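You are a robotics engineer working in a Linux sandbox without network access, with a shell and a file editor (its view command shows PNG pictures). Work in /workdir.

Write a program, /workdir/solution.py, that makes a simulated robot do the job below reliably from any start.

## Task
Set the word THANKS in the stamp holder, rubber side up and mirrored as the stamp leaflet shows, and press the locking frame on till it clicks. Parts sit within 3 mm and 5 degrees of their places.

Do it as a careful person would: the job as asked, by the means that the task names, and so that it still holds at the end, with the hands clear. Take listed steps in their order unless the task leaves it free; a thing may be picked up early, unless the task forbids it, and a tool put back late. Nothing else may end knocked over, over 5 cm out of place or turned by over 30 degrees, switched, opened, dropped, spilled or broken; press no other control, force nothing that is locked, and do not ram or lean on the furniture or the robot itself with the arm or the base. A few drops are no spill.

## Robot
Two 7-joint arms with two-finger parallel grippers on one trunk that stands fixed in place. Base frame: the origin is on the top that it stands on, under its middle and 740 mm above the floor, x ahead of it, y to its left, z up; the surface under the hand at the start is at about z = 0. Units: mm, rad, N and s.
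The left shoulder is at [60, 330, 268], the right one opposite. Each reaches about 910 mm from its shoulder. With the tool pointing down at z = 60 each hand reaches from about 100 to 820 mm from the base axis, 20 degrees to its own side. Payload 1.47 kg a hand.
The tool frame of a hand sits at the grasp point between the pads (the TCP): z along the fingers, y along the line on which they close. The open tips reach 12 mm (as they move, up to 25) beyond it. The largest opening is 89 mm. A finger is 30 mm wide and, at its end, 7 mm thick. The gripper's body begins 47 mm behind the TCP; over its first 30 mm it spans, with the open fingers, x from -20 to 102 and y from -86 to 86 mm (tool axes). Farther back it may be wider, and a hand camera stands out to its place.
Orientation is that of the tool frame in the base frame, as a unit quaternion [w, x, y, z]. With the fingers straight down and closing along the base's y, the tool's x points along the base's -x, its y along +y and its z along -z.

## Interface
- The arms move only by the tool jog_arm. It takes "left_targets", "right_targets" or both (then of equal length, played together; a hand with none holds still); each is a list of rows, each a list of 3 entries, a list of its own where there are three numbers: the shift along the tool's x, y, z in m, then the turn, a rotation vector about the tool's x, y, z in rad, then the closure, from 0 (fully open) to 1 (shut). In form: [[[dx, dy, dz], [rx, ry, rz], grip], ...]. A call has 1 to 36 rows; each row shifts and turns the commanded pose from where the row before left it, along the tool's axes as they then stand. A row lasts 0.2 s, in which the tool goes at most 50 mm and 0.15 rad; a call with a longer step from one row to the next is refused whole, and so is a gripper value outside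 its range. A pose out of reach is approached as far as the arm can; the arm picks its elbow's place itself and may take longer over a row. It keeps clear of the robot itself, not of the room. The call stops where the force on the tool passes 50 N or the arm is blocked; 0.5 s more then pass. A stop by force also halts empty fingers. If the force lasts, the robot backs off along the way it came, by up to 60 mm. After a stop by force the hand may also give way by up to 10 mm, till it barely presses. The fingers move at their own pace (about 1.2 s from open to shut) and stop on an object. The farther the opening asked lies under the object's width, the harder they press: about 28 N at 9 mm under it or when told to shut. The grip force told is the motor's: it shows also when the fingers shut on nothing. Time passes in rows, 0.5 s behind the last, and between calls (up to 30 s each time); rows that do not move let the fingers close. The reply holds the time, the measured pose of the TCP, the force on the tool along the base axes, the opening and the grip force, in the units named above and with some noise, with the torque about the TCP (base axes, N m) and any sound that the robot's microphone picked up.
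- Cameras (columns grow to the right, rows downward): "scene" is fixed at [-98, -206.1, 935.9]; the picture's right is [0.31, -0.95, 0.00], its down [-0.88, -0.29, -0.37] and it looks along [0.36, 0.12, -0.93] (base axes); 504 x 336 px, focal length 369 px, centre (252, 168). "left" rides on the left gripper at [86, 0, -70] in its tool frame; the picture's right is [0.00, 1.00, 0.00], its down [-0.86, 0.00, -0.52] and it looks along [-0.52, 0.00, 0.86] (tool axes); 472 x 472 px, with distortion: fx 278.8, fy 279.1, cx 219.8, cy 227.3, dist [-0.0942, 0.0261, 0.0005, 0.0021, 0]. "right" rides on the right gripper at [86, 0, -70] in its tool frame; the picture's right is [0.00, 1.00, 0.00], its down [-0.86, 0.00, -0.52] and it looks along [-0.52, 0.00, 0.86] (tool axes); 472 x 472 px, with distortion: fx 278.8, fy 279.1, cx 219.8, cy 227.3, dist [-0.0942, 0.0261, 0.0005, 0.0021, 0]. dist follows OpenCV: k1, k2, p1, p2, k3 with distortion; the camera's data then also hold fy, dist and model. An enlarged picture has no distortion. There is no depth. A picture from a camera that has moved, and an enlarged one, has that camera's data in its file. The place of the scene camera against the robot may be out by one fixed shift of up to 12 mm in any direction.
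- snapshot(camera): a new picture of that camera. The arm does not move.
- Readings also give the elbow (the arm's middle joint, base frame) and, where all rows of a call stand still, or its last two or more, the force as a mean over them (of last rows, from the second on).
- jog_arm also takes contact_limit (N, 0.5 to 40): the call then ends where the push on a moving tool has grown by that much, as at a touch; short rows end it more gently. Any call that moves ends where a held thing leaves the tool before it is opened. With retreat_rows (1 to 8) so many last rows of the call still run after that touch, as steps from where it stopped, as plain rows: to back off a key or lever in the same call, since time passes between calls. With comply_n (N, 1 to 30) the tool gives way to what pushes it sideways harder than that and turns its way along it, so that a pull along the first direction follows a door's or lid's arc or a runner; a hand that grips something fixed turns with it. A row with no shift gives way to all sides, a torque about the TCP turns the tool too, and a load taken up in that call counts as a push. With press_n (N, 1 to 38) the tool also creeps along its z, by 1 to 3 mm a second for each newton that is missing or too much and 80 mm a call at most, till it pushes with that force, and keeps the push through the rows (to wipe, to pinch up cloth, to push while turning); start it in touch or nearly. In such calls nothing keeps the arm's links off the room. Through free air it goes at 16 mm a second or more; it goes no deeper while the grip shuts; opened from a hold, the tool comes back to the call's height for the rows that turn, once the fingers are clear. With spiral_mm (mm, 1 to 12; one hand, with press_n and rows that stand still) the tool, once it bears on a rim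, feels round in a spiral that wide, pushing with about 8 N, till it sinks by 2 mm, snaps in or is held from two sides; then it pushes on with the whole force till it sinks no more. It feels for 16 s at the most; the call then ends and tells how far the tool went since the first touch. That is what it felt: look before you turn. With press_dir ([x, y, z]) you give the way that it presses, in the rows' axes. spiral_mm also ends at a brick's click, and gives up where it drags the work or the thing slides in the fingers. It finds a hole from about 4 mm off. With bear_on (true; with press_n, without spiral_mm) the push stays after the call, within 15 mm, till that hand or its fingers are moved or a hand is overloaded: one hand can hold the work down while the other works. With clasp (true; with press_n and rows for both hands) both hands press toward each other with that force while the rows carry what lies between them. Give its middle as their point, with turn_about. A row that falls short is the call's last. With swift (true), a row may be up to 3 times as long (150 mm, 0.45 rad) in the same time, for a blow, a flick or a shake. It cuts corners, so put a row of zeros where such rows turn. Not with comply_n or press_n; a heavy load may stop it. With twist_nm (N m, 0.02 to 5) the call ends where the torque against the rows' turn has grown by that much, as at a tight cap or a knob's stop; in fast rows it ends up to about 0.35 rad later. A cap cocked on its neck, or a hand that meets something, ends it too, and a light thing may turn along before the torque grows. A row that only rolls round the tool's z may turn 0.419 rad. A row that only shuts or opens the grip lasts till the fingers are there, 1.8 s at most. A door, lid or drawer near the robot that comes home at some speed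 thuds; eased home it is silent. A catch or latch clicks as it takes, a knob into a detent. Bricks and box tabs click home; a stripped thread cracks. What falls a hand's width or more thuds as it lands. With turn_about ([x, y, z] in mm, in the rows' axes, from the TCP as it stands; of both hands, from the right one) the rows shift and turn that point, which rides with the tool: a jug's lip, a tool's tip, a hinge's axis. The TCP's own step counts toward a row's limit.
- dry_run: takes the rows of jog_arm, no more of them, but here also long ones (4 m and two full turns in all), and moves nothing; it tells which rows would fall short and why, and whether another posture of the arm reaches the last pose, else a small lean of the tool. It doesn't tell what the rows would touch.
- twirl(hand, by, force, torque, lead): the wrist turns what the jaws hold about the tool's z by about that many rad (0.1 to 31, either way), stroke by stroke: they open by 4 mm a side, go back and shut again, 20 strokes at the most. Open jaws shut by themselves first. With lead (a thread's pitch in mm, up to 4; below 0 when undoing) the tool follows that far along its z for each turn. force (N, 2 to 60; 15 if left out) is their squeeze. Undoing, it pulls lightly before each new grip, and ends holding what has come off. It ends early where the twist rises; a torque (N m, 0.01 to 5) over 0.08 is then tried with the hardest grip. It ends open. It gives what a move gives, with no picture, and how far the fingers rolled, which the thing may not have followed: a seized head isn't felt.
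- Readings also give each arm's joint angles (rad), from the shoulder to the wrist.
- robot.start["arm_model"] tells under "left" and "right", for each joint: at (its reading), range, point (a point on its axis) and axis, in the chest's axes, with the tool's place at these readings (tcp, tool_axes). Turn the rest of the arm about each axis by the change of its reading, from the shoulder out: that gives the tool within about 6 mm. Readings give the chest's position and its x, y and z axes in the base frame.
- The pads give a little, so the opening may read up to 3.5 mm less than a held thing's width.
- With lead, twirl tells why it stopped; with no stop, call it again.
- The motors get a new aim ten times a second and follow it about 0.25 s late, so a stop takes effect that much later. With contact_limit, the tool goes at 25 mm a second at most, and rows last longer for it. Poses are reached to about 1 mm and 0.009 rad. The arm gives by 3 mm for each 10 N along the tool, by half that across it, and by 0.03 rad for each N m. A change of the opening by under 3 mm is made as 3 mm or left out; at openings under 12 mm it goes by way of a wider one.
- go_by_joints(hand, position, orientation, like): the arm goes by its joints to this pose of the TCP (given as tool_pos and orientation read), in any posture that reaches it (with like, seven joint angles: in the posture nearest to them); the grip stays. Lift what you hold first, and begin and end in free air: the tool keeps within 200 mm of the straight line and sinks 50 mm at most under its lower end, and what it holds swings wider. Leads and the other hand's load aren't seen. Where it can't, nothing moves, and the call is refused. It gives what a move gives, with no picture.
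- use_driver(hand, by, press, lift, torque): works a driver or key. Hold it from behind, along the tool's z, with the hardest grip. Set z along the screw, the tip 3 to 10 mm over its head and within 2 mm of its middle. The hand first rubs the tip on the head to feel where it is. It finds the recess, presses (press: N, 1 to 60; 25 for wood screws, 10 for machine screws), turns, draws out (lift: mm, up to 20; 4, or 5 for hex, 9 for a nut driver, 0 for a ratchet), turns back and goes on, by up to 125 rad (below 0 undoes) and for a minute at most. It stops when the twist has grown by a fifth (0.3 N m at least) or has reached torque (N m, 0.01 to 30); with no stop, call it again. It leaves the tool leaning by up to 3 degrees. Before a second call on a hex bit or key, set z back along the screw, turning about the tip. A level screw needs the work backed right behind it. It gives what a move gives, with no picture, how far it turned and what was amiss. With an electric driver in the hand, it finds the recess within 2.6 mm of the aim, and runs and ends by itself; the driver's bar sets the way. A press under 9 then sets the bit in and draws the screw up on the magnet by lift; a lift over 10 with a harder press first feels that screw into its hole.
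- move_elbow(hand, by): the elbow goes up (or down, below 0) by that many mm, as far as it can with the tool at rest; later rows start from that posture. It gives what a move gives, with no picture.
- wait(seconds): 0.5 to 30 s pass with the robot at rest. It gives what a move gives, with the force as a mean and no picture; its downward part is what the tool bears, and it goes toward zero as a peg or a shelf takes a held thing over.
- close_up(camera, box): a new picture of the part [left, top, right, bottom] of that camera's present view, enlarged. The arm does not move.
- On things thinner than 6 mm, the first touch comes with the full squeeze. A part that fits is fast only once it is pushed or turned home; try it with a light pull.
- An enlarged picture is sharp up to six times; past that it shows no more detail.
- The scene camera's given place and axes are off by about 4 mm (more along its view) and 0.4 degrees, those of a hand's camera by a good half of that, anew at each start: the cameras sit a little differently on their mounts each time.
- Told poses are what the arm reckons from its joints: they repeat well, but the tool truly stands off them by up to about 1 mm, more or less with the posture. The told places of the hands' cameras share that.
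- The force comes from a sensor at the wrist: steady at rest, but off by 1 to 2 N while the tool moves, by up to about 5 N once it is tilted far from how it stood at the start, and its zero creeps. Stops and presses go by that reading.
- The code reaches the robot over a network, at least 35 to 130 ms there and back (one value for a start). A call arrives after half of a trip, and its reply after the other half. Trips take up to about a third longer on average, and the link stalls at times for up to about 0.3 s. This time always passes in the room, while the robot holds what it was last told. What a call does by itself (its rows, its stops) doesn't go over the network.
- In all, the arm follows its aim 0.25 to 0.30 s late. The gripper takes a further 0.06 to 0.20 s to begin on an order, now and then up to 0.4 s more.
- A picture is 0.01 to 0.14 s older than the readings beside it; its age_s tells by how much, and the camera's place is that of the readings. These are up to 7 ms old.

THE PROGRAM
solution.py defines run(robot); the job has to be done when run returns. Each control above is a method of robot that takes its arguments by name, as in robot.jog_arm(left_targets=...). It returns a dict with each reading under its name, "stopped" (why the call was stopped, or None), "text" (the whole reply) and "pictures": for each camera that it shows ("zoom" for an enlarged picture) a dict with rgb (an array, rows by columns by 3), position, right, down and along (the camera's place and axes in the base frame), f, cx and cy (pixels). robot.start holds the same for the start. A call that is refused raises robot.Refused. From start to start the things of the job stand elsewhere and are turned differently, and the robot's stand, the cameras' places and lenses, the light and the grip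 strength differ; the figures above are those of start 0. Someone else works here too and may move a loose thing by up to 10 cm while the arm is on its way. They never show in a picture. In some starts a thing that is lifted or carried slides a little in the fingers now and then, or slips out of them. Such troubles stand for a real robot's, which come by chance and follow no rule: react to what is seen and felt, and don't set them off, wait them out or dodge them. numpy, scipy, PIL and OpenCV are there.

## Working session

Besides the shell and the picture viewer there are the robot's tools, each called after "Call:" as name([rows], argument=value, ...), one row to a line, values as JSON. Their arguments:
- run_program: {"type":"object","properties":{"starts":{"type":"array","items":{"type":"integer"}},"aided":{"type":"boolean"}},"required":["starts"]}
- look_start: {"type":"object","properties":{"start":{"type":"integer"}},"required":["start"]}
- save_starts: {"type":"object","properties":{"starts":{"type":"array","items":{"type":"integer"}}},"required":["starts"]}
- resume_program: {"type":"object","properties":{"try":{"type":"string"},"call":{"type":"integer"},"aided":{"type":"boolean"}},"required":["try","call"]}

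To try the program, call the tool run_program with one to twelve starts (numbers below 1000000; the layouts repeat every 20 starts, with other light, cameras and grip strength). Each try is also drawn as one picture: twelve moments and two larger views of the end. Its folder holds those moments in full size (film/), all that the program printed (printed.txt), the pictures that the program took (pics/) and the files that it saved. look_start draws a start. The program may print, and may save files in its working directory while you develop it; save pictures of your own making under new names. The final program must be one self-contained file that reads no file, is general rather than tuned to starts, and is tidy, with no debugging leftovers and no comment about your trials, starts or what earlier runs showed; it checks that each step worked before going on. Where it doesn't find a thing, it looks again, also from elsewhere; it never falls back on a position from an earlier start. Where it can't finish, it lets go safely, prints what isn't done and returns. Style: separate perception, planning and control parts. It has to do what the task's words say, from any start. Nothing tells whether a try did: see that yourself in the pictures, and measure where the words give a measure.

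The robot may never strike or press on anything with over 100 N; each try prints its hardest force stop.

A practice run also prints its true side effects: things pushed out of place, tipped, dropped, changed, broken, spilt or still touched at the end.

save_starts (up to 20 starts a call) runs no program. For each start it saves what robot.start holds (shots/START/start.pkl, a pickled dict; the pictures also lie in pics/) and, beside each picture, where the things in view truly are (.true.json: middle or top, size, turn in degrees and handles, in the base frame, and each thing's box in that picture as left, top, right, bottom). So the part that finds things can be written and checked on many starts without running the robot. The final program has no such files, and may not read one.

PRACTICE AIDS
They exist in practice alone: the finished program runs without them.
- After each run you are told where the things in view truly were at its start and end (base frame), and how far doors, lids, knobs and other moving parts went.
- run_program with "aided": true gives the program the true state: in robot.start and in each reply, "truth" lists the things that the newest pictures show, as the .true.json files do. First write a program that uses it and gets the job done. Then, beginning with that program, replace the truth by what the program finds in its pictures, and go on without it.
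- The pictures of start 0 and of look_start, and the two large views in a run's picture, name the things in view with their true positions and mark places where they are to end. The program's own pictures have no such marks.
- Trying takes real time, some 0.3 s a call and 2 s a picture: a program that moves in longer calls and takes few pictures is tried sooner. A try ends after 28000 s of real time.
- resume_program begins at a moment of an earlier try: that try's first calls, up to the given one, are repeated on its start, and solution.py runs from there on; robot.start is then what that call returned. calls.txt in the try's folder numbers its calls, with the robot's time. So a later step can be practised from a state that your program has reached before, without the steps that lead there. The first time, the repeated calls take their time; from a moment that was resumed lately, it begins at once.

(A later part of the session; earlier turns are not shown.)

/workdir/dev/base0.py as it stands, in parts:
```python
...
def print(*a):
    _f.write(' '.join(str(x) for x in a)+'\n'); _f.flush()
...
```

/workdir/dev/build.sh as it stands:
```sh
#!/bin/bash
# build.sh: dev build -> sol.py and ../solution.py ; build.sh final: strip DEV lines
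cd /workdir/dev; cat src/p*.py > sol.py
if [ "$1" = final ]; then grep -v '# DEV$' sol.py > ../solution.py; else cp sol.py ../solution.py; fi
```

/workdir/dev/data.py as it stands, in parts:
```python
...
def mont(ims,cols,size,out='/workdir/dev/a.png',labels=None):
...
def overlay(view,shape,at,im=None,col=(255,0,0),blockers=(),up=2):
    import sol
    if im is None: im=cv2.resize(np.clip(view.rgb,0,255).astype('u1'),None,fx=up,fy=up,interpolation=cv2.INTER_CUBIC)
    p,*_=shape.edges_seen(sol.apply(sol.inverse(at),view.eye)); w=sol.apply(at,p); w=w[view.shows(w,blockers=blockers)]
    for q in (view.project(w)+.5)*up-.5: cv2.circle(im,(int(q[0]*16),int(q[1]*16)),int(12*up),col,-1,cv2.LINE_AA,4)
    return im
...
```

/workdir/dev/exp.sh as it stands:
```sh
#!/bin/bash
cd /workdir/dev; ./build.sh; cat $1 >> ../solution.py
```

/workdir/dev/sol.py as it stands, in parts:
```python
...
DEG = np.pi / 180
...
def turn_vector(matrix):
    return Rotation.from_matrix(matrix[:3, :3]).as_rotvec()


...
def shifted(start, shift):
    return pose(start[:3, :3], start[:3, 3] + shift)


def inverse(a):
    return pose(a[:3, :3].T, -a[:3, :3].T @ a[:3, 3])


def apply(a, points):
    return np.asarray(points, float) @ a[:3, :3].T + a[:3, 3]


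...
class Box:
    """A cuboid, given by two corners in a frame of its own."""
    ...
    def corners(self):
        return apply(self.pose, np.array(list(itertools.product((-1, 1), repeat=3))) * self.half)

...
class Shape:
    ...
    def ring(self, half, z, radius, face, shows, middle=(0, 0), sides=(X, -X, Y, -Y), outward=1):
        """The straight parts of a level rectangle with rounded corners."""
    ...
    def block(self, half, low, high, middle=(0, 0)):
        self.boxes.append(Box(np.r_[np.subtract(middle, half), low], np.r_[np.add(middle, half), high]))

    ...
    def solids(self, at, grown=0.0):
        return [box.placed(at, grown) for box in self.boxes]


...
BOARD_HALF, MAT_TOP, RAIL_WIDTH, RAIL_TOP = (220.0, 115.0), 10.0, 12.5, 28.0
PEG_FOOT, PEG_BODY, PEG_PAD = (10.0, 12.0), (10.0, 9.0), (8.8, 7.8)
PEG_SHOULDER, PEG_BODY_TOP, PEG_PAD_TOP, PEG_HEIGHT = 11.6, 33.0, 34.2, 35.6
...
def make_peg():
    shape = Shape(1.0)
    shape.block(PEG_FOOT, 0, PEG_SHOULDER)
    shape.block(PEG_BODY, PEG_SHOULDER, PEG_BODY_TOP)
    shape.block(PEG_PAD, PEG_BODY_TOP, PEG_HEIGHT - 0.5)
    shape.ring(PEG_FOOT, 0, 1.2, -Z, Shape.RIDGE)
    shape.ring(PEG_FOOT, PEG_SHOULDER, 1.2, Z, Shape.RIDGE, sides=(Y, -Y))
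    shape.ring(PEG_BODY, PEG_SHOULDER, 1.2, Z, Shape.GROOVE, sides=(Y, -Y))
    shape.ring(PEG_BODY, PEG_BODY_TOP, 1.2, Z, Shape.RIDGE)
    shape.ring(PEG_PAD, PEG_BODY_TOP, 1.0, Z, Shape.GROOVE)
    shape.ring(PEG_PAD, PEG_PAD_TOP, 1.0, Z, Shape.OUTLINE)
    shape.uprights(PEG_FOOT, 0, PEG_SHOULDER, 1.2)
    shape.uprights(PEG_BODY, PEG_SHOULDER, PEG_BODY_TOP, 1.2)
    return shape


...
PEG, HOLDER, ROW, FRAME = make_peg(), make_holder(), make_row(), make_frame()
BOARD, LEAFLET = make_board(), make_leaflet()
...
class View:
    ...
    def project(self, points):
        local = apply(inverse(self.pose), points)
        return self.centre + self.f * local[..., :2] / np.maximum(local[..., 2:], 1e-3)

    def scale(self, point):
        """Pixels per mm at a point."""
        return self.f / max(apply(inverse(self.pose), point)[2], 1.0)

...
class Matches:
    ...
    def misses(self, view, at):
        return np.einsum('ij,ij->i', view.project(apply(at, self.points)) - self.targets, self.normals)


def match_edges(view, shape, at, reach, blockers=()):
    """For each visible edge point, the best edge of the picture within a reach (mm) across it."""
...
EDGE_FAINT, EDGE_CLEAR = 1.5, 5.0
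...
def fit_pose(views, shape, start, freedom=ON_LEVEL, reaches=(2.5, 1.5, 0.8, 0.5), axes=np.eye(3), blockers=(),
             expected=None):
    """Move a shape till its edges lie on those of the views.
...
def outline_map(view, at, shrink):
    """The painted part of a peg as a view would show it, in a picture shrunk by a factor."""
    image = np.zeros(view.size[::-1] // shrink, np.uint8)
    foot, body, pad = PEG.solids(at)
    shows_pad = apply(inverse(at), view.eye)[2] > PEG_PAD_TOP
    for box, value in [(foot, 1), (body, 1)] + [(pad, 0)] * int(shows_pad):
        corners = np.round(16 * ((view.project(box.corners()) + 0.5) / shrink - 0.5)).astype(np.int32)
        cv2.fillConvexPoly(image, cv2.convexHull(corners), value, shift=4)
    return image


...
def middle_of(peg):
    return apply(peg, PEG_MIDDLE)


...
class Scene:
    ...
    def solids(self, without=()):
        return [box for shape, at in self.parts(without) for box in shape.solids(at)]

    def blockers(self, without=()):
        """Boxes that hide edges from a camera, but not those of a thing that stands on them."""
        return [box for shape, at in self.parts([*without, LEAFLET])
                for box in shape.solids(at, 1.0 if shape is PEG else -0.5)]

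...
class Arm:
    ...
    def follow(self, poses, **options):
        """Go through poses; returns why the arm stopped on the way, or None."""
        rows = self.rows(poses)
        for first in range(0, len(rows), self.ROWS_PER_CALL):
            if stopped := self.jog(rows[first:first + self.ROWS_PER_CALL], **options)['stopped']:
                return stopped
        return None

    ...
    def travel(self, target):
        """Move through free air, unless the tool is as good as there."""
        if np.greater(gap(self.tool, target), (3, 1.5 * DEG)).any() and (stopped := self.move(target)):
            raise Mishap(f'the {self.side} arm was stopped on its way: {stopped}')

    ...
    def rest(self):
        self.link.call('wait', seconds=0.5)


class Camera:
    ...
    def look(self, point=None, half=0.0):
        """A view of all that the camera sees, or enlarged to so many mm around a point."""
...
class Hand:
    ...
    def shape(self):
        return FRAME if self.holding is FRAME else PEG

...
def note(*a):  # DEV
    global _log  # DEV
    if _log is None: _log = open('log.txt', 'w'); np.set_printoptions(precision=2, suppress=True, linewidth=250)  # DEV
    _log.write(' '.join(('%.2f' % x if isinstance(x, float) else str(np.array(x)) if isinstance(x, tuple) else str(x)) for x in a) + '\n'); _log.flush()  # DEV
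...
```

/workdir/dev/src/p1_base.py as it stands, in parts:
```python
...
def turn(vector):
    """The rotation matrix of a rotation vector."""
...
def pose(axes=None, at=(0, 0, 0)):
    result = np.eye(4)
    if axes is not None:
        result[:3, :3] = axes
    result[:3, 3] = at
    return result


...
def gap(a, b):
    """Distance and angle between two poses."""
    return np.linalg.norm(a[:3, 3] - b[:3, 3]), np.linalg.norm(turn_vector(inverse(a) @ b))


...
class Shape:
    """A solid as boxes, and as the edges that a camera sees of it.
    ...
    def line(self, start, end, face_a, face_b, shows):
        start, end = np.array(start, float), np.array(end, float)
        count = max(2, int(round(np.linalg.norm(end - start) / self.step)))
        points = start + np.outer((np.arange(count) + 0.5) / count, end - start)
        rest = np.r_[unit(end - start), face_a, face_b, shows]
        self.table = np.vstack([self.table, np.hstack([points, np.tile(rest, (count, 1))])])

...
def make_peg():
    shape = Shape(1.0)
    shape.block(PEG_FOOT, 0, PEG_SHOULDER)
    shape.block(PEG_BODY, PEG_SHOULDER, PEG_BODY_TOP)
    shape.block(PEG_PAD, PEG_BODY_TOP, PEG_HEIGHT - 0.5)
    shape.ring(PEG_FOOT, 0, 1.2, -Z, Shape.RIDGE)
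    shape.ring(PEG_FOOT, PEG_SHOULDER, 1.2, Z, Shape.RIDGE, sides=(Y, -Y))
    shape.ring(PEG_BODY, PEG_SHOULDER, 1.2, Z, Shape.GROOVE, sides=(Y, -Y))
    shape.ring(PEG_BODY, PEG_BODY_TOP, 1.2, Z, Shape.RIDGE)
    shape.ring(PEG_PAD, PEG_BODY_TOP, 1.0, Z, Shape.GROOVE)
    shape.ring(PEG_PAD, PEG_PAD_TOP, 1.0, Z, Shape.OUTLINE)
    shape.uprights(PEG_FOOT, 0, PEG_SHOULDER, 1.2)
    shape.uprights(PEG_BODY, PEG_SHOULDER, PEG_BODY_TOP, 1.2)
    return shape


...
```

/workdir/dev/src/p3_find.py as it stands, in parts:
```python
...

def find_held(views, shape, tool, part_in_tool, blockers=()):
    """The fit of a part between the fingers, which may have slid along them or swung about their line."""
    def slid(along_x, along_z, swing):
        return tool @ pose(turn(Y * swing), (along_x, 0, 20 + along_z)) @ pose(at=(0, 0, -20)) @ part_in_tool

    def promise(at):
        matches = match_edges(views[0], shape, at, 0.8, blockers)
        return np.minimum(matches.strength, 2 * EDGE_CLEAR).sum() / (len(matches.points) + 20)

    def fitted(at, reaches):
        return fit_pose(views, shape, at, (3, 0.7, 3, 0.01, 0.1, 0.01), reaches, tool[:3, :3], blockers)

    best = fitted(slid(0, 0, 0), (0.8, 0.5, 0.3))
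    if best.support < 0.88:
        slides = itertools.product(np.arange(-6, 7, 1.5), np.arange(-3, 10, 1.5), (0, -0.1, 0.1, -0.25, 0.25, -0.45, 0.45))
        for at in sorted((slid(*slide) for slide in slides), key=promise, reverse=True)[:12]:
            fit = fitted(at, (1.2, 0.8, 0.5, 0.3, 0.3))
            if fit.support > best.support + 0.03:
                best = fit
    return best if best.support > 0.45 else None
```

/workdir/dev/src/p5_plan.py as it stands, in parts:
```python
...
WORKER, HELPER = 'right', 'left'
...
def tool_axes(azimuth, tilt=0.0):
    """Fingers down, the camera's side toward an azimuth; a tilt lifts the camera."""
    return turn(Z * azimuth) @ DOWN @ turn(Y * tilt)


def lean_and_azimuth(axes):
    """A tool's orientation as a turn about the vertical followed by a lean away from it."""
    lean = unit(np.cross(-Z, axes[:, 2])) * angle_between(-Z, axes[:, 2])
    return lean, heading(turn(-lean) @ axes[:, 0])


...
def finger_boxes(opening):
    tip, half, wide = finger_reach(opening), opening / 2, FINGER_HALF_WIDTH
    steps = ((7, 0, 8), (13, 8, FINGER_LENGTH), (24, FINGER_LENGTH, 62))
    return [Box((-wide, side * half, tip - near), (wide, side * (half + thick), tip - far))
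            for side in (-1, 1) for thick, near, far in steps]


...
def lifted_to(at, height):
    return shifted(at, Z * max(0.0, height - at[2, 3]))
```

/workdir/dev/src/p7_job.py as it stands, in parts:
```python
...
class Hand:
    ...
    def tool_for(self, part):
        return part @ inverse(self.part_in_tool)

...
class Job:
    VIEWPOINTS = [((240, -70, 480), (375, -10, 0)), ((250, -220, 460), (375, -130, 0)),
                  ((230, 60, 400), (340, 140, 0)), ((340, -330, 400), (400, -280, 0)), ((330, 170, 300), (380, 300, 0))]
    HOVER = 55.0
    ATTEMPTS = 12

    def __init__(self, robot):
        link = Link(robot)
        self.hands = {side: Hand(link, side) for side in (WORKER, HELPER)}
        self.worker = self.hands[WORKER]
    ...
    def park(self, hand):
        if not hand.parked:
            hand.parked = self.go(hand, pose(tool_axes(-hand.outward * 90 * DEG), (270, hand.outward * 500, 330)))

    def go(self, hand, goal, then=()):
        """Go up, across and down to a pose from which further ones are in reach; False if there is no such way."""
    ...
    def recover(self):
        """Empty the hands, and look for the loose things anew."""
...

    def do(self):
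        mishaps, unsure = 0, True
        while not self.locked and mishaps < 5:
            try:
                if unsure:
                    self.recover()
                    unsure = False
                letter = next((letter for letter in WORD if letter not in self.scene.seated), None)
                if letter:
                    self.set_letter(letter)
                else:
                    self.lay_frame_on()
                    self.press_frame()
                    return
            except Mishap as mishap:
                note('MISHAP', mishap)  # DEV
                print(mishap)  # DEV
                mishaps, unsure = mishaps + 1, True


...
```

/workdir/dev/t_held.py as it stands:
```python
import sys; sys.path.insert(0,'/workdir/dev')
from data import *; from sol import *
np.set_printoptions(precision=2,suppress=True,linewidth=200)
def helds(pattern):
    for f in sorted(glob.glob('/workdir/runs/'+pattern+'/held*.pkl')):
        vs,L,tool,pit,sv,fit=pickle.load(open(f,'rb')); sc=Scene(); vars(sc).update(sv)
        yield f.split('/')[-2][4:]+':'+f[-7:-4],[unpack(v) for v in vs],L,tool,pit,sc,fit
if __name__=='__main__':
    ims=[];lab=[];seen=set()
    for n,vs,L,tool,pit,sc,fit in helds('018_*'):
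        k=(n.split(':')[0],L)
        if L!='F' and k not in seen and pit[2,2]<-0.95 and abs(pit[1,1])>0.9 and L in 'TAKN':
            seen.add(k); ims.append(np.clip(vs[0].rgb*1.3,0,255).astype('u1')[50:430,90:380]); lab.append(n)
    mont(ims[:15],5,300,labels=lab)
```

View /workdir/dev/a.png

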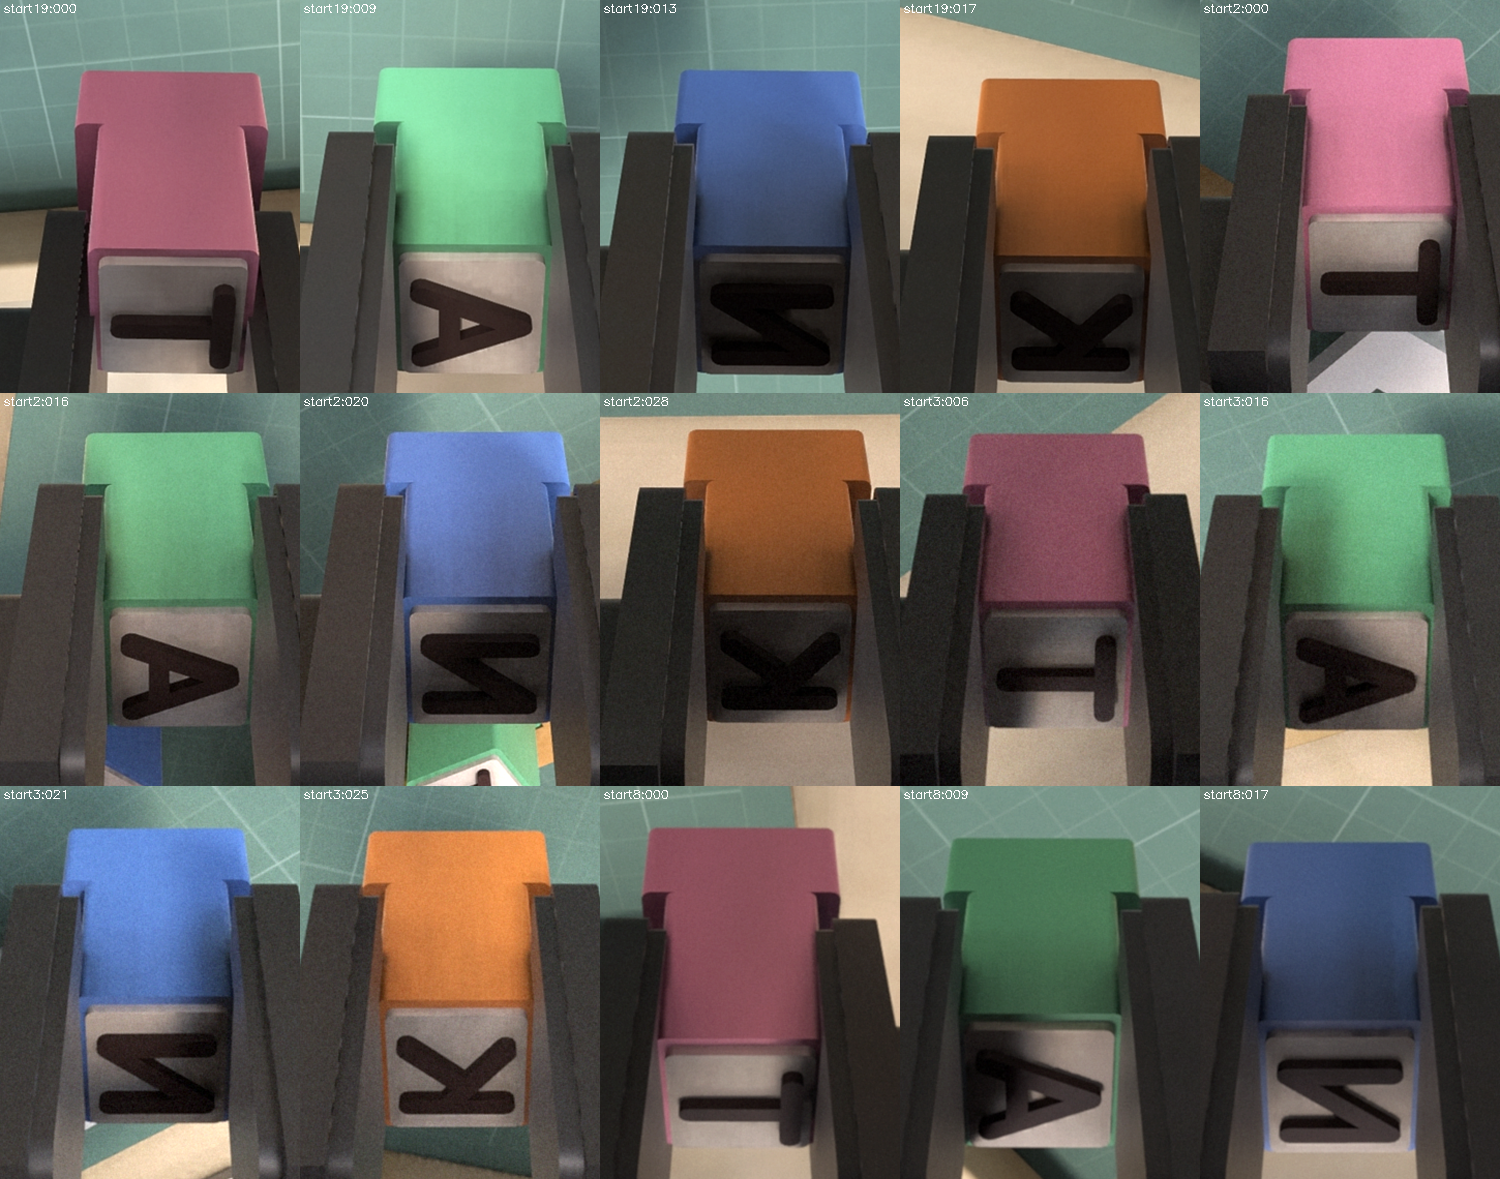

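```bash
cd /workdir/dev; python - <<'E'
p='src/p1_base.py'; s=open(p).read()
s=s.replace("    shape.block(PEG_PAD, PEG_BODY_TOP, PEG_HEIGHT - 0.5)\n","    shape.block(PEG_PAD, PEG_BODY_TOP, PEG_PAD_TOP)\n    shape.block(PEG_LETTER, PEG_PAD_TOP, PEG_HEIGHT)\n")
s=s.replace("PEG_FOOT, PEG_BODY, PEG_PAD = (10.0, 12.0), (10.0, 9.0), (8.8, 7.8)","PEG_FOOT, PEG_BODY, PEG_PAD, PEG_LETTER = (10.0, 12.0), (10.0, 9.0), (8.8, 7.8), (6.0, 6.6)")
open(p,'w').write(s)
p='src/p3_find.py'; s=open(p).read()
s=s.replace("foot, body, pad = PEG.solids(at)","foot, body, pad, _ = PEG.solids(at)")
open(p,'w').write(s)
E
./build.sh; cat > t_held2.py <<'E'
from t_held import *
import sol
def near_fingers(tool,op,g=2.3):
    return [Box((-15,s*(op/2-g),-10),(15,s*(op/2+5),24),tool) for s in (-1,1)]
rows=[]
for n,vs,L,tool,pit,sc,fit in helds('018_*'):
    if L=='F' or fit is None: continue
    first = abs(pit[1,3])<1e-6
    if not first: continue
    bl=sc.blockers([BOARD])
    op=18 if abs(pit[1,1])>0.9 else 20
    f=fit_pose(vs,PEG,tool@pit,(3,0.7,3,0.01,0.1,0.01),(1.0,0.6,0.4,0.3),tool[:3,:3],bl+near_fingers(tool,op))
    d=lambda at:(apply(inverse(tool),at[:3,3])-pit[:3,3], round(turn_vector(inverse(tool)@at@inverse(pit))[1]/DEG,1))
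    print(n,L,'pitch %4.0f'%(np.degrees(np.arctan2(pit[0,2],-pit[2,2]))),*d(fit),'|',*d(f.pose),round(f.support,2),f.count,f.spread[2].round(2))
E
timeout 500 python t_held2.py
```

```text
start19:000 T pitch   -5 [ 0.08 -0.32 -0.41] -0.1 | [ 0.13 -0.31 -0.53] -0.2 1.0 190 0.12
start19:005 H pitch    0 [ 1.98  0.36 -3.13] -1.4 | [ 0.02  0.73 -0.07] -0.1 1.0 93 0.16
start19:009 A pitch   -0 [ 2.16  0.71 -2.99] -1.1 | [ 0.61  0.33 -0.55] -0.0 0.81 91 0.21
start19:013 N pitch    0 [-0.25  0.02 -0.39] -0.1 | [-0.29  0.02 -0.33] -0.1 1.0 87 0.16
start19:017 K pitch   -0 [ 1.95  0.32 -2.83] -1.2 | [-0.11  0.71  0.35] 0.2 0.97 95 0.16
start19:021 S pitch   -5 [ 1.93  0.16 -2.87] -1.7 | [ 0.64  0.42 -0.8 ] -0.7 0.7 93 0.16
start19:033 S pitch   -0 [-0.39 -0.09  0.31] 0.2 | [-0.25 -0.1   0.07] 0.1 0.86 91 0.19
start19:045 S pitch   -0 [ 1.68  0.16 -3.05] -1.2 | [-0.36  0.53  0.08] 0.2 0.78 90 0.26
start2:000 T pitch   -0 [-0.23  0.03  0.42] 0.1 | [-0.27  0.04  0.48] 0.1 0.96 91 0.17
start2:004 H pitch    0 [-0.34 -0.42  0.22] -0.2 | [-0.25 -0.44  0.06] -0.2 0.97 93 0.16
start2:008 A pitch  125 [-0.17  0.48  0.39] 0.2 | [-0.16  0.48  0.38] 0.2 0.89 84 0.12
start2:012 A pitch  100 [-0.36  0.35  0.3 ] 0.3 | [-0.39  0.35  0.31] 0.2 0.84 144 0.13
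start2:014 A pitch   60 [ 0.07 -0.22  0.68] -0.0 | [ 0.04 -0.23  0.7 ] -0.0 0.85 135 0.15
start2:016 A pitch    0 [-0.08 -0.62  0.08] -0.1 | [-0.04 -0.58  0.01] -0.2 1.0 91 0.16
start2:020 N pitch    0 [0.25 0.24 0.12] -0.1 | [0.23 0.26 0.13] -0.1 0.99 90 0.17
start2:024 K pitch  -90 [-0.66 -0.39  0.38] 0.1 | [-0.66 -0.39  0.38] 0.1 0.96 130 0.09
start2:026 K pitch  -40 [-0.23  0.26 -0.04] 0.7 | [-0.21  0.27 -0.  ] 0.9 0.84 85 0.13
start2:028 K pitch    0 [ 0.75 -0.45 -1.6 ] -0.9 | [-0.48 -0.6   0.39] -0.1 1.0 91 0.18
start2:032 S pitch    0 [ 0.03 -0.33  0.14] -0.1 | [ 0.03 -0.33  0.14] -0.1 0.98 92 0.17
start3:000 T pitch -110 [-0.16 -0.52  0.78] 0.1 | [-0.23 -0.52  0.71] -0.9 0.7 131 0.12
start3:002 T pitch  -90 [-0.36 -0.49  0.37] 0.0 | [-0.36 -0.49  0.37] 0.0 0.99 132 0.09
start3:004 T pitch   50 [ 0.37 -0.38 -0.05] -0.1 | [ 0.37 -0.38 -0.06] -0.1 0.82 116 0.18
start3:006 T pitch    0 [ 1.91 -0.45 -2.05] -1.1 | [ 0.19 -0.78  0.77] 0.2 0.8 89 0.22
start3:012 H pitch   -5 [-0.27  0.35 -0.68] -0.5 | [-0.66  0.38 -0.43] -2.3 0.63 89 0.19
start3:016 A pitch   -0 [0.53 0.33 0.29] 1.9 | [0.35 0.33 0.2 ] -0.1 0.95 96 0.16
start3:021 N pitch    0 [ 2.32  0.6  -2.27] 0.9 | [0.16 0.02 1.22] 2.4 0.8 89 0.19
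start3:025 K pitch   -0 [ 1.59  0.48 -2.86] -1.3 | [-0.15  0.74 -0.08] -0.1 1.0 87 0.17
start3:029 S pitch    0 [-2.19  0.44  4.48] 3.9 | [0.22 0.89 0.18] -0.0 0.98 89 0.17
start8:000 T pitch  -10 [ 0.71 -0.56 -1.63] -1.4 | [-0.57 -0.81  0.77] 0.1 0.67 99 0.25
start8:005 H pitch    0 [ 1.39  0.41 -2.25] -1.1 | [-0.25  0.64  0.37] -0.0 0.99 91 0.17
start8:009 A pitch    0 [ 1.2  -0.53 -1.81] -1.0 | [ 0.04 -0.11  0.04] -0.2 0.78 96 0.17
start8:013 N pitch -100 [-0.04  0.54  0.29] -0.4 | [-0.03  0.54  0.29] -0.4 0.89 129 0.11
start8:015 N pitch   65 [ 0.26 -0.28  0.11] 0.1 | [ 0.24 -0.04  0.12] 0.1 0.99 69 0.16
start8:017 N pitch   -0 [ 1.9  -0.55 -3.12] 0.3 | [-0.16 -0.4  -0.17] -0.2 0.83 91 0.17
start8:023 K pitch  120 [ 0.6  -0.49 -1.84] -11.9 | [ 1.01 -0.68 -1.  ] -2.9 0.67 175 0.19
start8:027 K pitch  -95 [-0.34 -0.5   0.59] -0.8 | [-0.34 -0.5   0.59] -0.8 0.82 110 0.11
start8:029 K pitch   60 [-0.28  0.49  0.52] 0.3 | [-0.27  0.5   0.51] 0.3 0.98 131 0.13
start8:030 K pitch   60 [-0.42  0.19  0.53] 0.1 | [-0.39  0.19  0.5 ] 0.1 0.83 138 0.16
start8:035 K pitch   -0 [-3.15 -0.42  6.14] 4.7 | [ 0.55 -0.04 -0.31] -0.5 0.73 91 0.17
start8:041 S pitch    0 [-0.04  0.28  0.74] -0.0 | [-0.29  0.34  1.54] 2.3 0.86 94 0.15
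```

```bash
cd /workdir/dev; cat > t_held3.py <<'E'
from t_held2_lib import *
import collections
R=collections.defaultdict(list)
S=make_peg(); S.ring(PEG_PAD, PEG_PAD_TOP, 1.0, Z, (2,2))
for n,vs,L,tool,pit,sc,fit in helds('018_*'):
    if L=='F' or fit is None or abs(pit[1,3])>1e-6 or pit[2,2]>-0.95: continue
    bl=sc.blockers([BOARD])+near_fingers(tool,18)
    f=fit_pose(vs,PEG,tool@pit,(3,0.7,3,0.01,0.1,0.01),(1.0,0.6,0.4,0.3),tool[:3,:3],bl)
    if f.support<0.94: continue
    v=vs[0]; m=match_edges(v,S,f.pose,0.35,bl); miss=-m.misses(v,f.pose)/v.scale(middle_of(f.pose))
    sg=np.sign(apply(inverse(f.pose),v.eye)[0])
    G=collections.defaultdict(list)
    for p,e,s in zip(m.points,miss,m.strength):
        k=('along' if abs(p[1])<abs(p[0])*0.99 or p[2]==0 else 'side', round(p[0]*sg) if abs(p[1])<abs(p[0])*.99 or p[2]==0 else round(abs(p[1])), round(p[2],1) if p[2] in (0,11.6,33,34.2) else 'up')
        G[k].append((e,s))
    for k,x in G.items(): R[k].append((*np.median(x,axis=0),len(x)))
for k,x in R.items(): x=np.array(x); print(k,len(x),'miss',np.median(x[:,0]).round(3),x[:,0].std().round(3),'strength',np.percentile(x[:,1],[10,50,90]).round(1),'n',x[:,2].mean().round())
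E
sed -n '1,4p' t_held2.py > t_held2_lib.py; timeout 300 python t_held3.py
```

```text
('along', 10, np.float64(0.0)) 14 miss 0.003 0.004 strength [12.6 19.9 34.6] n 21.0
('side', 12, np.float64(11.6)) 1 miss -0.053 0.0 strength [15.2 15.2 15.2] n 21.0
('along', -10, np.float64(33.0)) 14 miss 0.063 0.06 strength [10.9 27.9 39.5] n 14.0
('along', 10, np.float64(33.0)) 14 miss -0.01 0.026 strength [ 8.3 14.2 17. ] n 14.0
('side', 9, np.float64(33.0)) 1 miss -0.019 0.0 strength [24. 24. 24.] n 16.0
('along', 9, np.float64(33.0)) 14 miss 0.014 0.017 strength [ 8.4 11.7 15.3] n 13.0
('along', -9, np.float64(34.2)) 14 miss -0.033 0.053 strength [10.8 26.6 39.4] n 13.0
('side', 8, np.float64(34.2)) 1 miss -0.035 0.0 strength [11. 11. 11.] n 15.0
('side', 12, 'up') 14 miss -0.007 0.028 strength [13.5 20.1 26.2] n 18.0
('along', 9, 'up') 4 miss 0.031 0.062 strength [17.3 20.8 36.5] n 11.0
('along', 9, np.float64(34.2)) 14 miss -0.01 0.049 strength [ 3.9  9.1 14.6] n 13.0
```

```bash
cd /workdir/dev; python - <<'E'
p='src/p1_base.py'; s=open(p).read()
s=s.replace("    shape.ring(PEG_PAD, PEG_PAD_TOP, 1.0, Z, Shape.OUTLINE)\n","    shape.ring(PEG_PAD, PEG_PAD_TOP, 1.0, Z, Shape.RIDGE)\n")
open(p,'w').write(s)
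p='src/p3_find.py'; s=open(p).read()
a=s.index("def find_held")
s=s[:a]+'''def find_held(views, shape, tool, part_in_tool, blockers=()):
    """The fit of a part between the fingers, which may have slid along them or swung about their line."""
    def slid(along_x, along_z, swing, across=0.0):
        return tool @ pose(turn(Y * swing), (along_x, across, 20 + along_z)) @ pose(at=(0, 0, -20)) @ part_in_tool

    def promise(at):
        matches = match_edges(views[0], shape, at, 0.8, blockers)
        return np.minimum(matches.strength, 2 * EDGE_CLEAR).sum() / (len(matches.points) + 20)

    def fitted(at):
        return fit_pose(views, shape, at, (3, 0.7, 3, 0.01, 0.1, 0.01), (0.9, 0.6, 0.4, 0.3), tool[:3, :3], blockers)

    def rating(fit):
        distance, angle = gap(fit.pose, tool @ part_in_tool)
        return fit.support * fit.count / (fit.count + 10) - 0.01 * min(distance + 20 * angle, 6)

    nudges = [(0, 0, 0), (0, 0, 0, 0.6), (0, 0, 0, -0.6), (0.6, 0.5, 0), (-0.6, -0.5, 0), (0, 0, 0.04), (0, 0, -0.04)]
    fits = [fitted(slid(*nudge)) for nudge in nudges]
    if max(fit.support for fit in fits) < 0.93:
        slides = itertools.product(np.arange(-6, 7, 1.5), np.arange(-3, 10, 1.5), (0, -0.1, 0.1, -0.25, 0.25, -0.45, 0.45))
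        fits += [fitted(at) for at in sorted((slid(*slide) for slide in slides), key=promise, reverse=True)[:16]]
    for _ in range(2):
        best = max(fits, key=rating).pose
        fits += [fitted(best @ inverse(tool @ part_in_tool) @ slid(*nudge)) for nudge in nudges[1:]]
    best = max(fits, key=rating)
    return best if best.support > 0.5 else None
'''
open(p,'w').write(s)
E
./build.sh; cat > t_held2.py <<'E'
from t_held2_lib import *
import time
prev=None
for n,vs,L,tool,pit,sc,fit in helds(sys.argv[1]):
    if L=='F': continue
    first = abs(pit[1,3])<1e-6
    if first: prev=pit; print(); print(n,L,'p%.0f'%(np.degrees(np.arctan2(pit[0,2],-pit[2,2]))),end=' '); k=0
    k+=1
    if k>4: continue
    op=18 if abs(pit[1,1])>0.9 else 20
    t0=time.time()
    f=find_held(vs,PEG,tool,prev,sc.blockers([BOARD])+near_fingers(tool,op))
    if f is None: print('| NONE',end=''); continue
    new=inverse(tool)@f.pose
    print('| %.1f %.1f %.1f s%.1f (%.2f %d)'%(*(new[:3,3]-prev[:3,3]),turn_vector(new@inverse(prev))[1]/DEG,f.support,f.count),end=' '); prev=new
E
(timeout 550 python t_held2.py '018_start[23]' > o1.txt &) ; timeout 550 python t_held2.py '018_start[81]*' > o2.txt; sleep 5; cat o1.txt o2.txt
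```

```text
start2:000 T p-0 | -0.3 0.0 0.4 s0.0 (0.96 104) | 0.0 -0.2 0.2 s0.0 (0.99 104) | 0.0 -0.3 -0.1 s-0.0 (0.99 107) 
start2:004 H p0 | -0.2 -0.4 0.0 s-0.3 (0.97 106) | 1.0 -0.1 0.2 s0.1 (0.98 112) | 0.1 0.1 -0.3 s-0.2 (0.78 111) 
start2:008 A p125 | -0.2 0.5 0.4 s0.2 (0.89 84) | -0.1 0.1 0.1 s0.4 (0.94 146) 
start2:012 A p100 | -0.4 0.4 0.3 s0.2 (0.86 159) | -1.1 -0.6 0.2 s-0.1 (0.96 154) 
start2:014 A p60 | 0.1 -0.2 0.7 s-0.0 (0.87 152) | 0.3 0.9 -0.4 s0.2 (0.98 154) 
start2:016 A p0 | -0.0 -0.6 0.0 s-0.2 (0.95 104) | 0.1 -0.0 0.0 s0.2 (0.96 104) | -0.0 -0.2 -0.2 s-0.1 (0.86 103) 
start2:020 N p0 | 0.2 0.3 0.1 s-0.1 (0.97 104) | 0.0 -0.7 -0.1 s0.1 (0.91 104) | 0.0 -0.4 -0.4 s-0.1 (0.86 99) 
start2:024 K p-90 | -0.7 -0.4 0.4 s0.1 (0.96 130) | 0.9 0.6 -0.1 s-0.0 (1.00 133) 
start2:026 K p-40 | -0.2 0.3 -0.1 s0.7 (0.95 84) | -1.1 -1.1 0.8 s0.3 (0.90 56) 
start2:028 K p0 | -0.5 -0.6 0.4 s-0.1 (1.00 104) | 1.4 0.4 -0.1 s0.0 (0.94 107) | 0.1 -0.2 -0.6 s-0.3 (0.87 109) 
start2:032 S p0 | 0.0 -0.3 0.2 s-0.1 (0.96 105) | 0.1 -0.1 -0.3 s-0.0 (0.87 106) | -0.0 0.2 -0.1 s-0.1 (0.92 104) 
start3:000 T p-110 | -0.1 -0.5 0.7 s0.1 (0.86 131) | 0.3 -0.1 -0.2 s-0.1 (0.87 131) 
start3:002 T p-90 | -0.4 -0.5 0.4 s0.0 (0.99 132) | -0.3 1.1 0.0 s0.3 (0.98 131) 
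start3:004 T p50 | 0.3 -0.4 -0.0 s-0.1 (0.84 129) | -0.2 0.9 0.6 s0.2 (0.99 126) 
start3:006 T p0 | 0.3 -0.8 0.5 s0.1 (0.84 101) | 0.6 1.5 0.0 s0.0 (0.98 109) | 0.4 -0.0 -0.2 s0.0 (0.99 109) | -0.5 -0.1 0.0 s-0.3 (0.98 88) 
start3:012 H p-5 | -2.2 0.6 2.5 s1.1 (0.85 100) | 2.3 -0.3 -0.6 s1.0 (0.78 106) | -0.9 -0.0 -0.1 s-1.1 (0.71 104) 
start3:016 A p-0 | 0.4 0.3 0.2 s-0.1 (0.93 109) | -0.4 0.6 0.4 s0.2 (0.97 103) | 0.5 -0.4 -0.5 s0.1 (0.89 109) | -0.6 -0.1 0.4 s-0.6 (0.85 87) 
start3:021 N p0 | -2.1 0.4 4.6 s1.8 (0.91 104) | -0.1 0.2 0.4 s0.3 (0.76 106) | 2.5 -0.6 -3.9 s0.2 (0.82 103) 
start3:025 K p-0 | -0.2 0.7 -0.1 s-0.1 (0.99 99) | -0.1 -0.1 0.4 s-0.1 (0.90 104) | 0.2 -0.3 -0.4 s-0.0 (0.90 103) 
start3:029 S p0 | 0.2 0.9 0.2 s-0.0 (0.95 101) | 0.1 -0.4 -0.1 s-0.1 (0.86 106) | 0.2 0.2 -0.1 s0.1 (0.84 104) 
start19:000 T p-5 | 0.1 -0.3 -0.5 s-0.2 (1.00 203) | 1.2 1.3 -2.4 s-5.5 (0.59 221) | -2.5 -0.2 4.6 s2.1 (0.96 209) | 0.1 -0.1 0.2 s-0.0 (0.99 210) 
start19:005 H p0 | 0.0 0.7 -0.1 s-0.1 (0.94 101) | -0.0 0.1 -0.2 s-0.0 (0.98 106) | -0.3 0.4 -0.1 s-0.1 (0.94 100) 
start19:009 A p-0 | 0.6 1.0 -0.5 s-0.0 (0.94 101) | 0.5 -0.1 -0.3 s0.1 (0.92 104) | -0.4 -0.1 0.4 s-0.1 (0.90 102) 
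start19:013 N p0 | -0.3 0.0 -0.3 s-0.1 (1.00 101) | 0.7 0.9 0.2 s0.0 (0.82 101) | -0.0 -0.3 -0.4 s-0.1 (0.91 104) 
start19:017 K p-0 | -0.1 0.7 0.4 s0.2 (0.99 108) | -0.5 0.4 -0.8 s-0.4 (0.89 99) | -0.0 -0.1 -0.1 s0.1 (0.89 98) 
start19:021 S p-5 | -0.1 0.6 0.3 s-0.1 (0.75 106) | -0.8 -0.0 -0.4 s-0.1 (0.80 102) | -0.2 0.3 0.1 s-0.0 (0.73 98) | 0.2 -0.2 0.1 s-0.1 (0.74 102) 
start19:033 S p-0 | -0.2 -0.1 0.0 s0.1 (0.90 104) | -0.6 0.8 -1.1 s-0.2 (0.85 102) | 0.2 0.3 -0.1 s-0.3 (0.89 97) | -0.3 -0.1 -0.0 s-0.1 (0.85 96) 
start19:045 S p-0 | -0.3 0.5 -0.0 s0.2 (0.84 103) | -0.5 0.6 -0.1 s-0.2 (0.93 97) | 0.7 -0.2 -0.6 s-0.3 (0.90 97) 
start8:000 T p-10 | -0.6 -0.8 0.8 s0.2 (0.67 111) | 0.2 1.1 -1.7 s-1.1 (0.78 108) | -0.0 0.1 0.2 s0.1 (0.78 113) | -0.6 -0.1 1.1 s0.9 (0.86 109) 
start8:005 H p0 | -0.3 0.6 0.4 s0.0 (0.93 104) | -0.3 -0.4 -0.2 s-0.1 (0.94 100) | -0.3 0.2 0.0 s-0.2 (0.85 102) 
start8:009 A p0 | 0.1 -0.4 -0.1 s-0.3 (0.83 109) | -1.6 1.0 0.2 s0.2 (0.90 104) | 0.5 0.3 -0.4 s-0.1 (0.88 101) 
start8:013 N p-100 | -0.2 0.5 0.7 s0.0 (0.90 129) | 0.7 -0.6 -0.1 s0.0 (0.89 128) 
start8:015 N p65 | 0.3 -0.0 0.1 s0.1 (0.99 82) | -1.4 0.0 -5.6 s-16.2 (0.51 82) 
start8:017 N p-0 | -0.2 -0.9 -0.1 s-0.2 (0.97 99) | -1.0 1.1 -0.4 s0.0 (0.82 100) | -0.2 -0.1 0.3 s0.0 (0.92 99) | -0.7 0.1 -0.6 s-2.0 (0.90 98) 
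start8:023 K p120 | -0.9 -0.9 1.9 s-2.8 (0.91 190) | -0.3 1.1 0.7 s-0.6 (0.96 86) 
start8:027 K p-95 | 0.0 -0.5 0.1 s-1.1 (0.83 120) | -1.4 -0.6 -0.3 s0.0 (0.69 96) 
start8:029 K p60 | -0.3 0.4 0.5 s0.3 (0.98 146) 
start8:030 K p60 | -0.3 -0.8 0.5 s0.2 (0.94 149) | -3.0 1.2 0.4 s-5.7 (0.96 146) 
start8:035 K p-0 | 0.2 -1.0 0.2 s-0.3 (0.93 101) | -0.7 0.1 -0.4 s-0.0 (0.75 97) | -0.3 0.0 0.2 s0.1 (0.76 95) | 0.3 1.5 -0.1 s-0.1 (0.92 102) 
start8:041 S p0 | -0.1 0.3 0.9 s0.1 (1.00 108) | -0.6 -0.1 -0.7 s-0.1 (0.88 103) | -0.0 0.2 -0.2 s-0.0 (0.86 104) 
```

```bash
cd /workdir/dev; cat > t5.py <<'E'
from t_held2_lib import *
ims=[];lab=[]
for n,vs,L,tool,pit,sc,fit in helds('018_start3'):
    k=int(n[-3:])
    if k in (6,7,8,12,13,14,21,22,23):
        m=inverse(tool)@vs[0].told
        print(n,m[:3,3],turn_vector(m)/DEG,'az',round(lean_and_azimuth(tool[:3,:3])[1]/DEG), vs[0].f, vs[0].centre)
        v=vs[0]; bl=sc.blockers([BOARD])+near_fingers(tool,18)
        f=find_held(vs,PEG,tool,pit if abs(pit[1,3])<1e-6 else prev,bl); prev=inverse(tool)@f.pose
        v.rgb=v.rgb*1.3
        im=overlay(v,PEG,f.pose,blockers=bl,col=(0,255,255))
        for b in finger_boxes(18):
            for q in (v.project(apply(tool,b.corners()))+.5)*2-.5: cv2.circle(im,(int(q[0]),int(q[1])),3,(255,0,0),-1)
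        ims.append(im[100:860,150:800]); lab.append(n)
mont(ims[:9],3,430,labels=lab)
E
timeout 200 python t5.py
```

```text
start3:006 [ 85.58  -0.93 -70.44] [-24.4  -24.39  87.52] az -40 961.1 [242.6  52.9]
start3:007 [ 86.11   0.55 -70.27] [-24.39 -24.44  87.54] az 90 932.6 [245.9  58. ]
start3:008 [ 86.54   0.62 -70.58] [-24.36 -24.46  87.53] az 90 991.9 [242.8  54.7]
start3:012 [ 85.02   0.66 -70.42] [-24.31 -24.38  87.57] az -167 1040.6 [243.   38.5]
start3:013 [ 86.57   0.21 -70.51] [-24.45 -24.52  87.49] az 90 1040.6 [239.2  34.6]
start3:014 [ 86.35   0.14 -70.67] [-24.4  -24.49  87.51] az 90 1040.6 [239.2  42.3]
start3:021 [ 86.15   0.87 -70.38] [-24.37 -24.45  87.54] az 144 1040.6 [243.   42.3]
start3:022 [ 86.6    0.4  -70.54] [-24.36 -24.58  87.53] az 90 1024.1 [239.1  45.2]
start3:023 [ 86.15  -0.15 -70.41] [-24.42 -24.44  87.43] az 90 1040.6 [239.2  46. ]
```

View /workdir/dev/a.png

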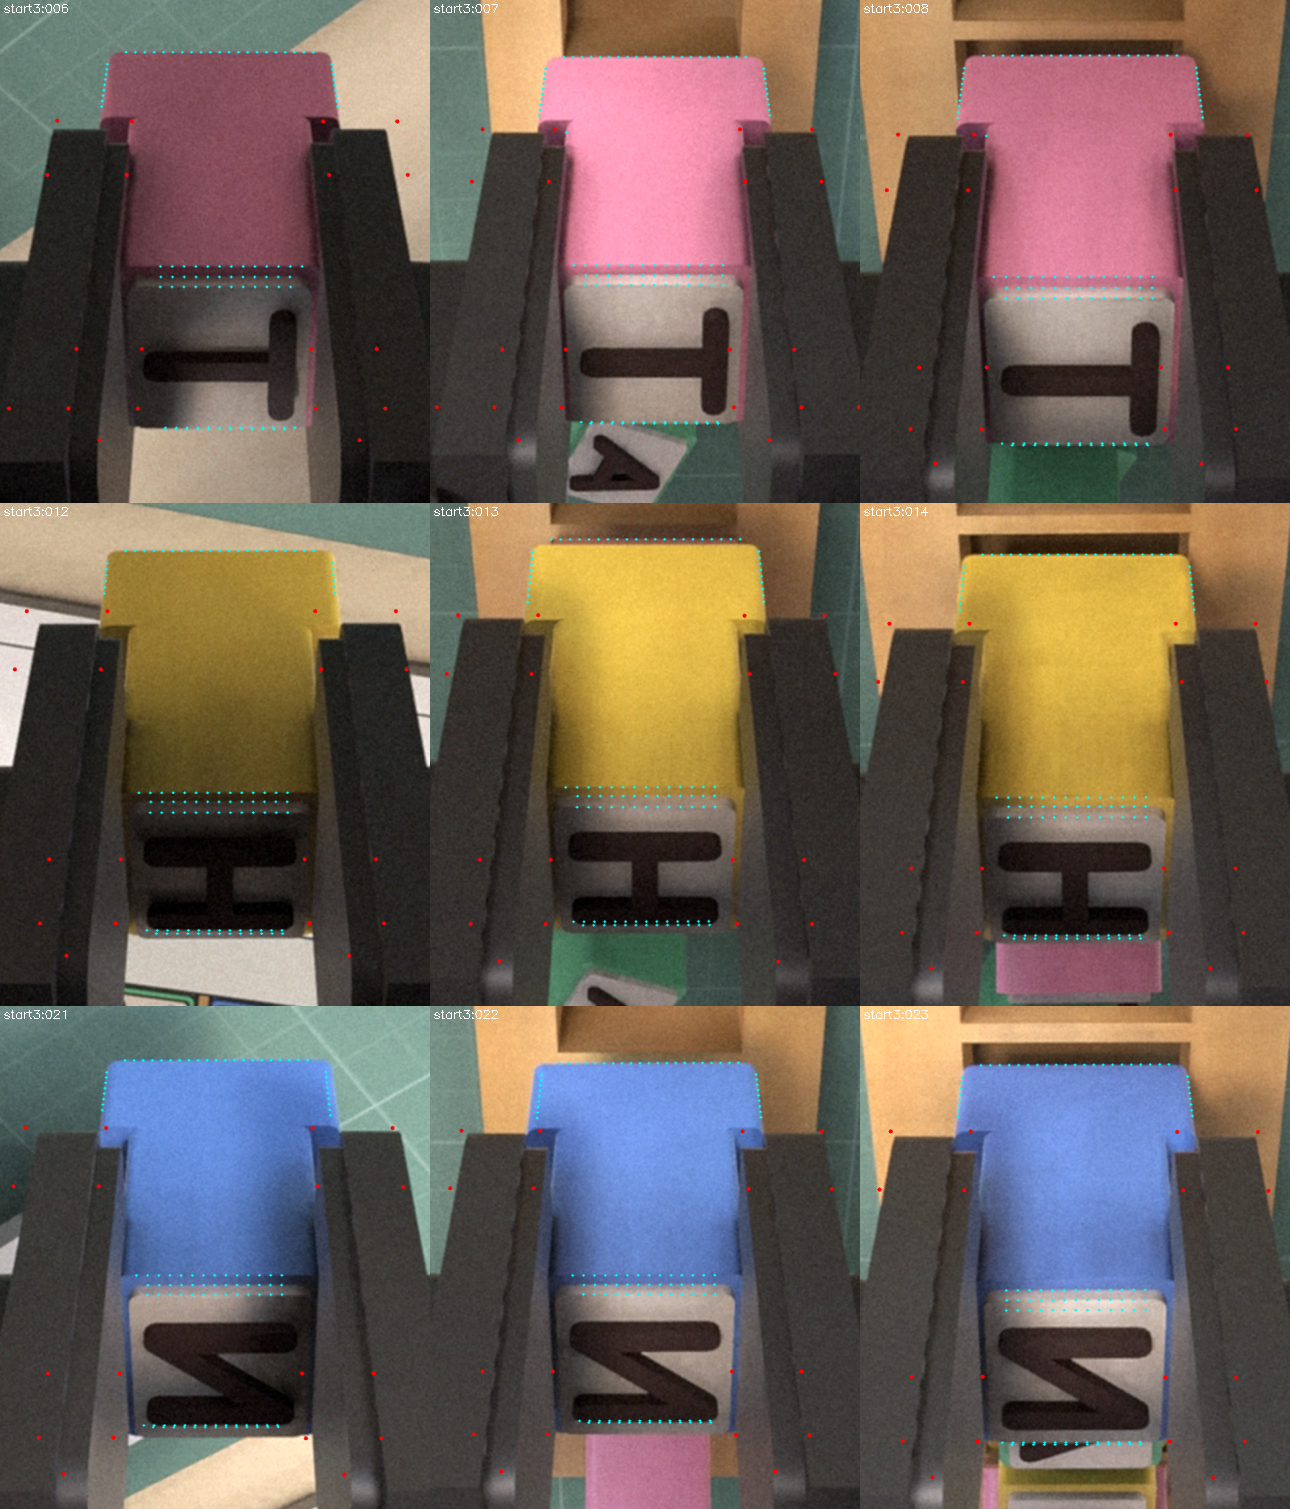

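```bash
cd /workdir/dev; python - <<'E'
p='src/p7_job.py'; s=open(p).read()
a=s.index("    VIEWPOINTS = "); b=s.index("    HOVER = ")
s=s[:a]+'''    VIEWPOINTS = [((185, -70, 470), (385, -10, 0)), ((200, -220, 450), (385, -130, 0)),
                  ((200, 60, 400), (350, 140, 0)), ((270, -290, 400), (400, -260, 0)), ((280, 170, 300), (370, 300, 0))]
    PARKING = {WORKER: pose(tool_axes(120 * DEG), (330, -450, 250)), HELPER: pose(tool_axes(-70 * DEG), (-110, 660, 330))}
'''+s[b:]
s=s.replace("hand.parked = self.go(hand, pose(tool_axes(-hand.outward * 90 * DEG), (270, hand.outward * 500, 330)))","hand.parked = self.go(hand, self.PARKING[hand.side])")
s=s.replace('''    def do(self):
        mishaps, unsure = 0, True
''','''    def back_off(self):
        """Draw both hands straight back from under the shelf."""
        for hand in self.hands.values():
            tool = hand.arm.tool
            hand.arm.travel(lifted_to(shifted(tool, X * min(0.0, 290 - tool[0, 3])), 290))

    def do(self):
        self.back_off()
        mishaps, unsure = 0, True
''')
open(p,'w').write(s)
E
cat > e1.py <<'E'


def run(robot):
    job = Job(robot)
    job.back_off(); job.recover()
    h = job.worker; arm = h.arm; sc = job.scene
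    home = sc.holder @ pose(tool_axes(np.pi), (20, 0, 85))
    job.go(h, home)
    rng = np.random.default_rng(0)
    for i in range(24):
        t = shifted(home, np.r_[rng.normal(0, 0.5, 2), 0])
        arm.follow([shifted(arm.tool, Z*1.5), shifted(t, Z*1.5), t]); arm.rest()
        t0 = arm.tool
        v = h.camera.look(apply(sc.holder, (0,0,22)), 70); v.blockers += sc.blockers([HOLDER, BOARD])
        f = fit_pose([v], HOLDER, sc.holder, (20, 20, 0.01, 0.003, 0.003, 0.5), (3, 1.5, 0.8, 0.5))
        viatool = arm.tool @ h.camera.mount @ inverse(v.told) @ f.pose
        note('S', f.pose[:2,3], viatool[:2,3], arm.tool[:3,3]-home[:3,3], (v.told @ inverse(h.camera.mount))[:3,3]-home[:3,3], t[:2,3]-home[:2,3], gap(t0, arm.tool)[0])
    if job.go(h, h.camera.tool_for((230, 150, 380), (-0.5, 1, -0.25), (1, 0.5, 0))): arm.rest(); h.camera.look()
E
./exp.sh e1.py
```

```text
(no output)
```

Call:
run_program(starts=[14], aided=true)

```text
start 14: the program ran to its end; ended at 107 s after 129 calls; force stops 0; side effects: none; picture: runs/020_start14/film.png
truly, at the start (base frame, mm): pink letter peg middle [88.0, 233.0, 10.0], turned -166.0 degrees; yellow letter peg middle [308.0, -75.0, 28.0], turned -50.0 degrees; green letter peg middle [153.0, -124.0, 28.0], turned 33.0 degrees; blue letter peg middle [196.0, 202.0, 28.0], turned -100.0 degrees; orange letter peg middle [153.0, -27.0, 28.0], turned -117.0 degrees; purple letter peg middle [78.0, -50.0, 11.0], turned -67.0 degrees; locking frame middle [295.0, 50.0, 18.0], turned -88.0 degrees; stamp leaflet middle [474.0, 60.0, 133.0], turned -88.0 degrees; stamp holder middle [209.0, 50.0, 21.0], turned -90.0 degrees; stamp project board middle [227.0, 50.0, 14.0], turned -90.0 degrees
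truly, at the end (base frame, mm): pink letter peg middle [88.0, 233.0, 10.0], turned -166.0 degrees; yellow letter peg middle [308.0, -75.0, 28.0], turned -50.0 degrees; green letter peg middle [153.0, -124.0, 28.0], turned 33.0 degrees; blue letter peg middle [196.0, 202.0, 28.0], turned -100.0 degrees; orange letter peg middle [153.0, -27.0, 28.0], turned -117.0 degrees; purple letter peg middle [78.0, -50.0, 11.0], turned -67.0 degrees; locking frame middle [295.0, 50.0, 18.0], turned -88.0 degrees; stamp leaflet middle [474.0, 60.0, 133.0], turned -88.0 degrees; stamp holder middle [209.0, 50.0, 21.0], turned -90.0 degrees; stamp project board middle [227.0, 50.0, 14.0], turned -90.0 degrees
```

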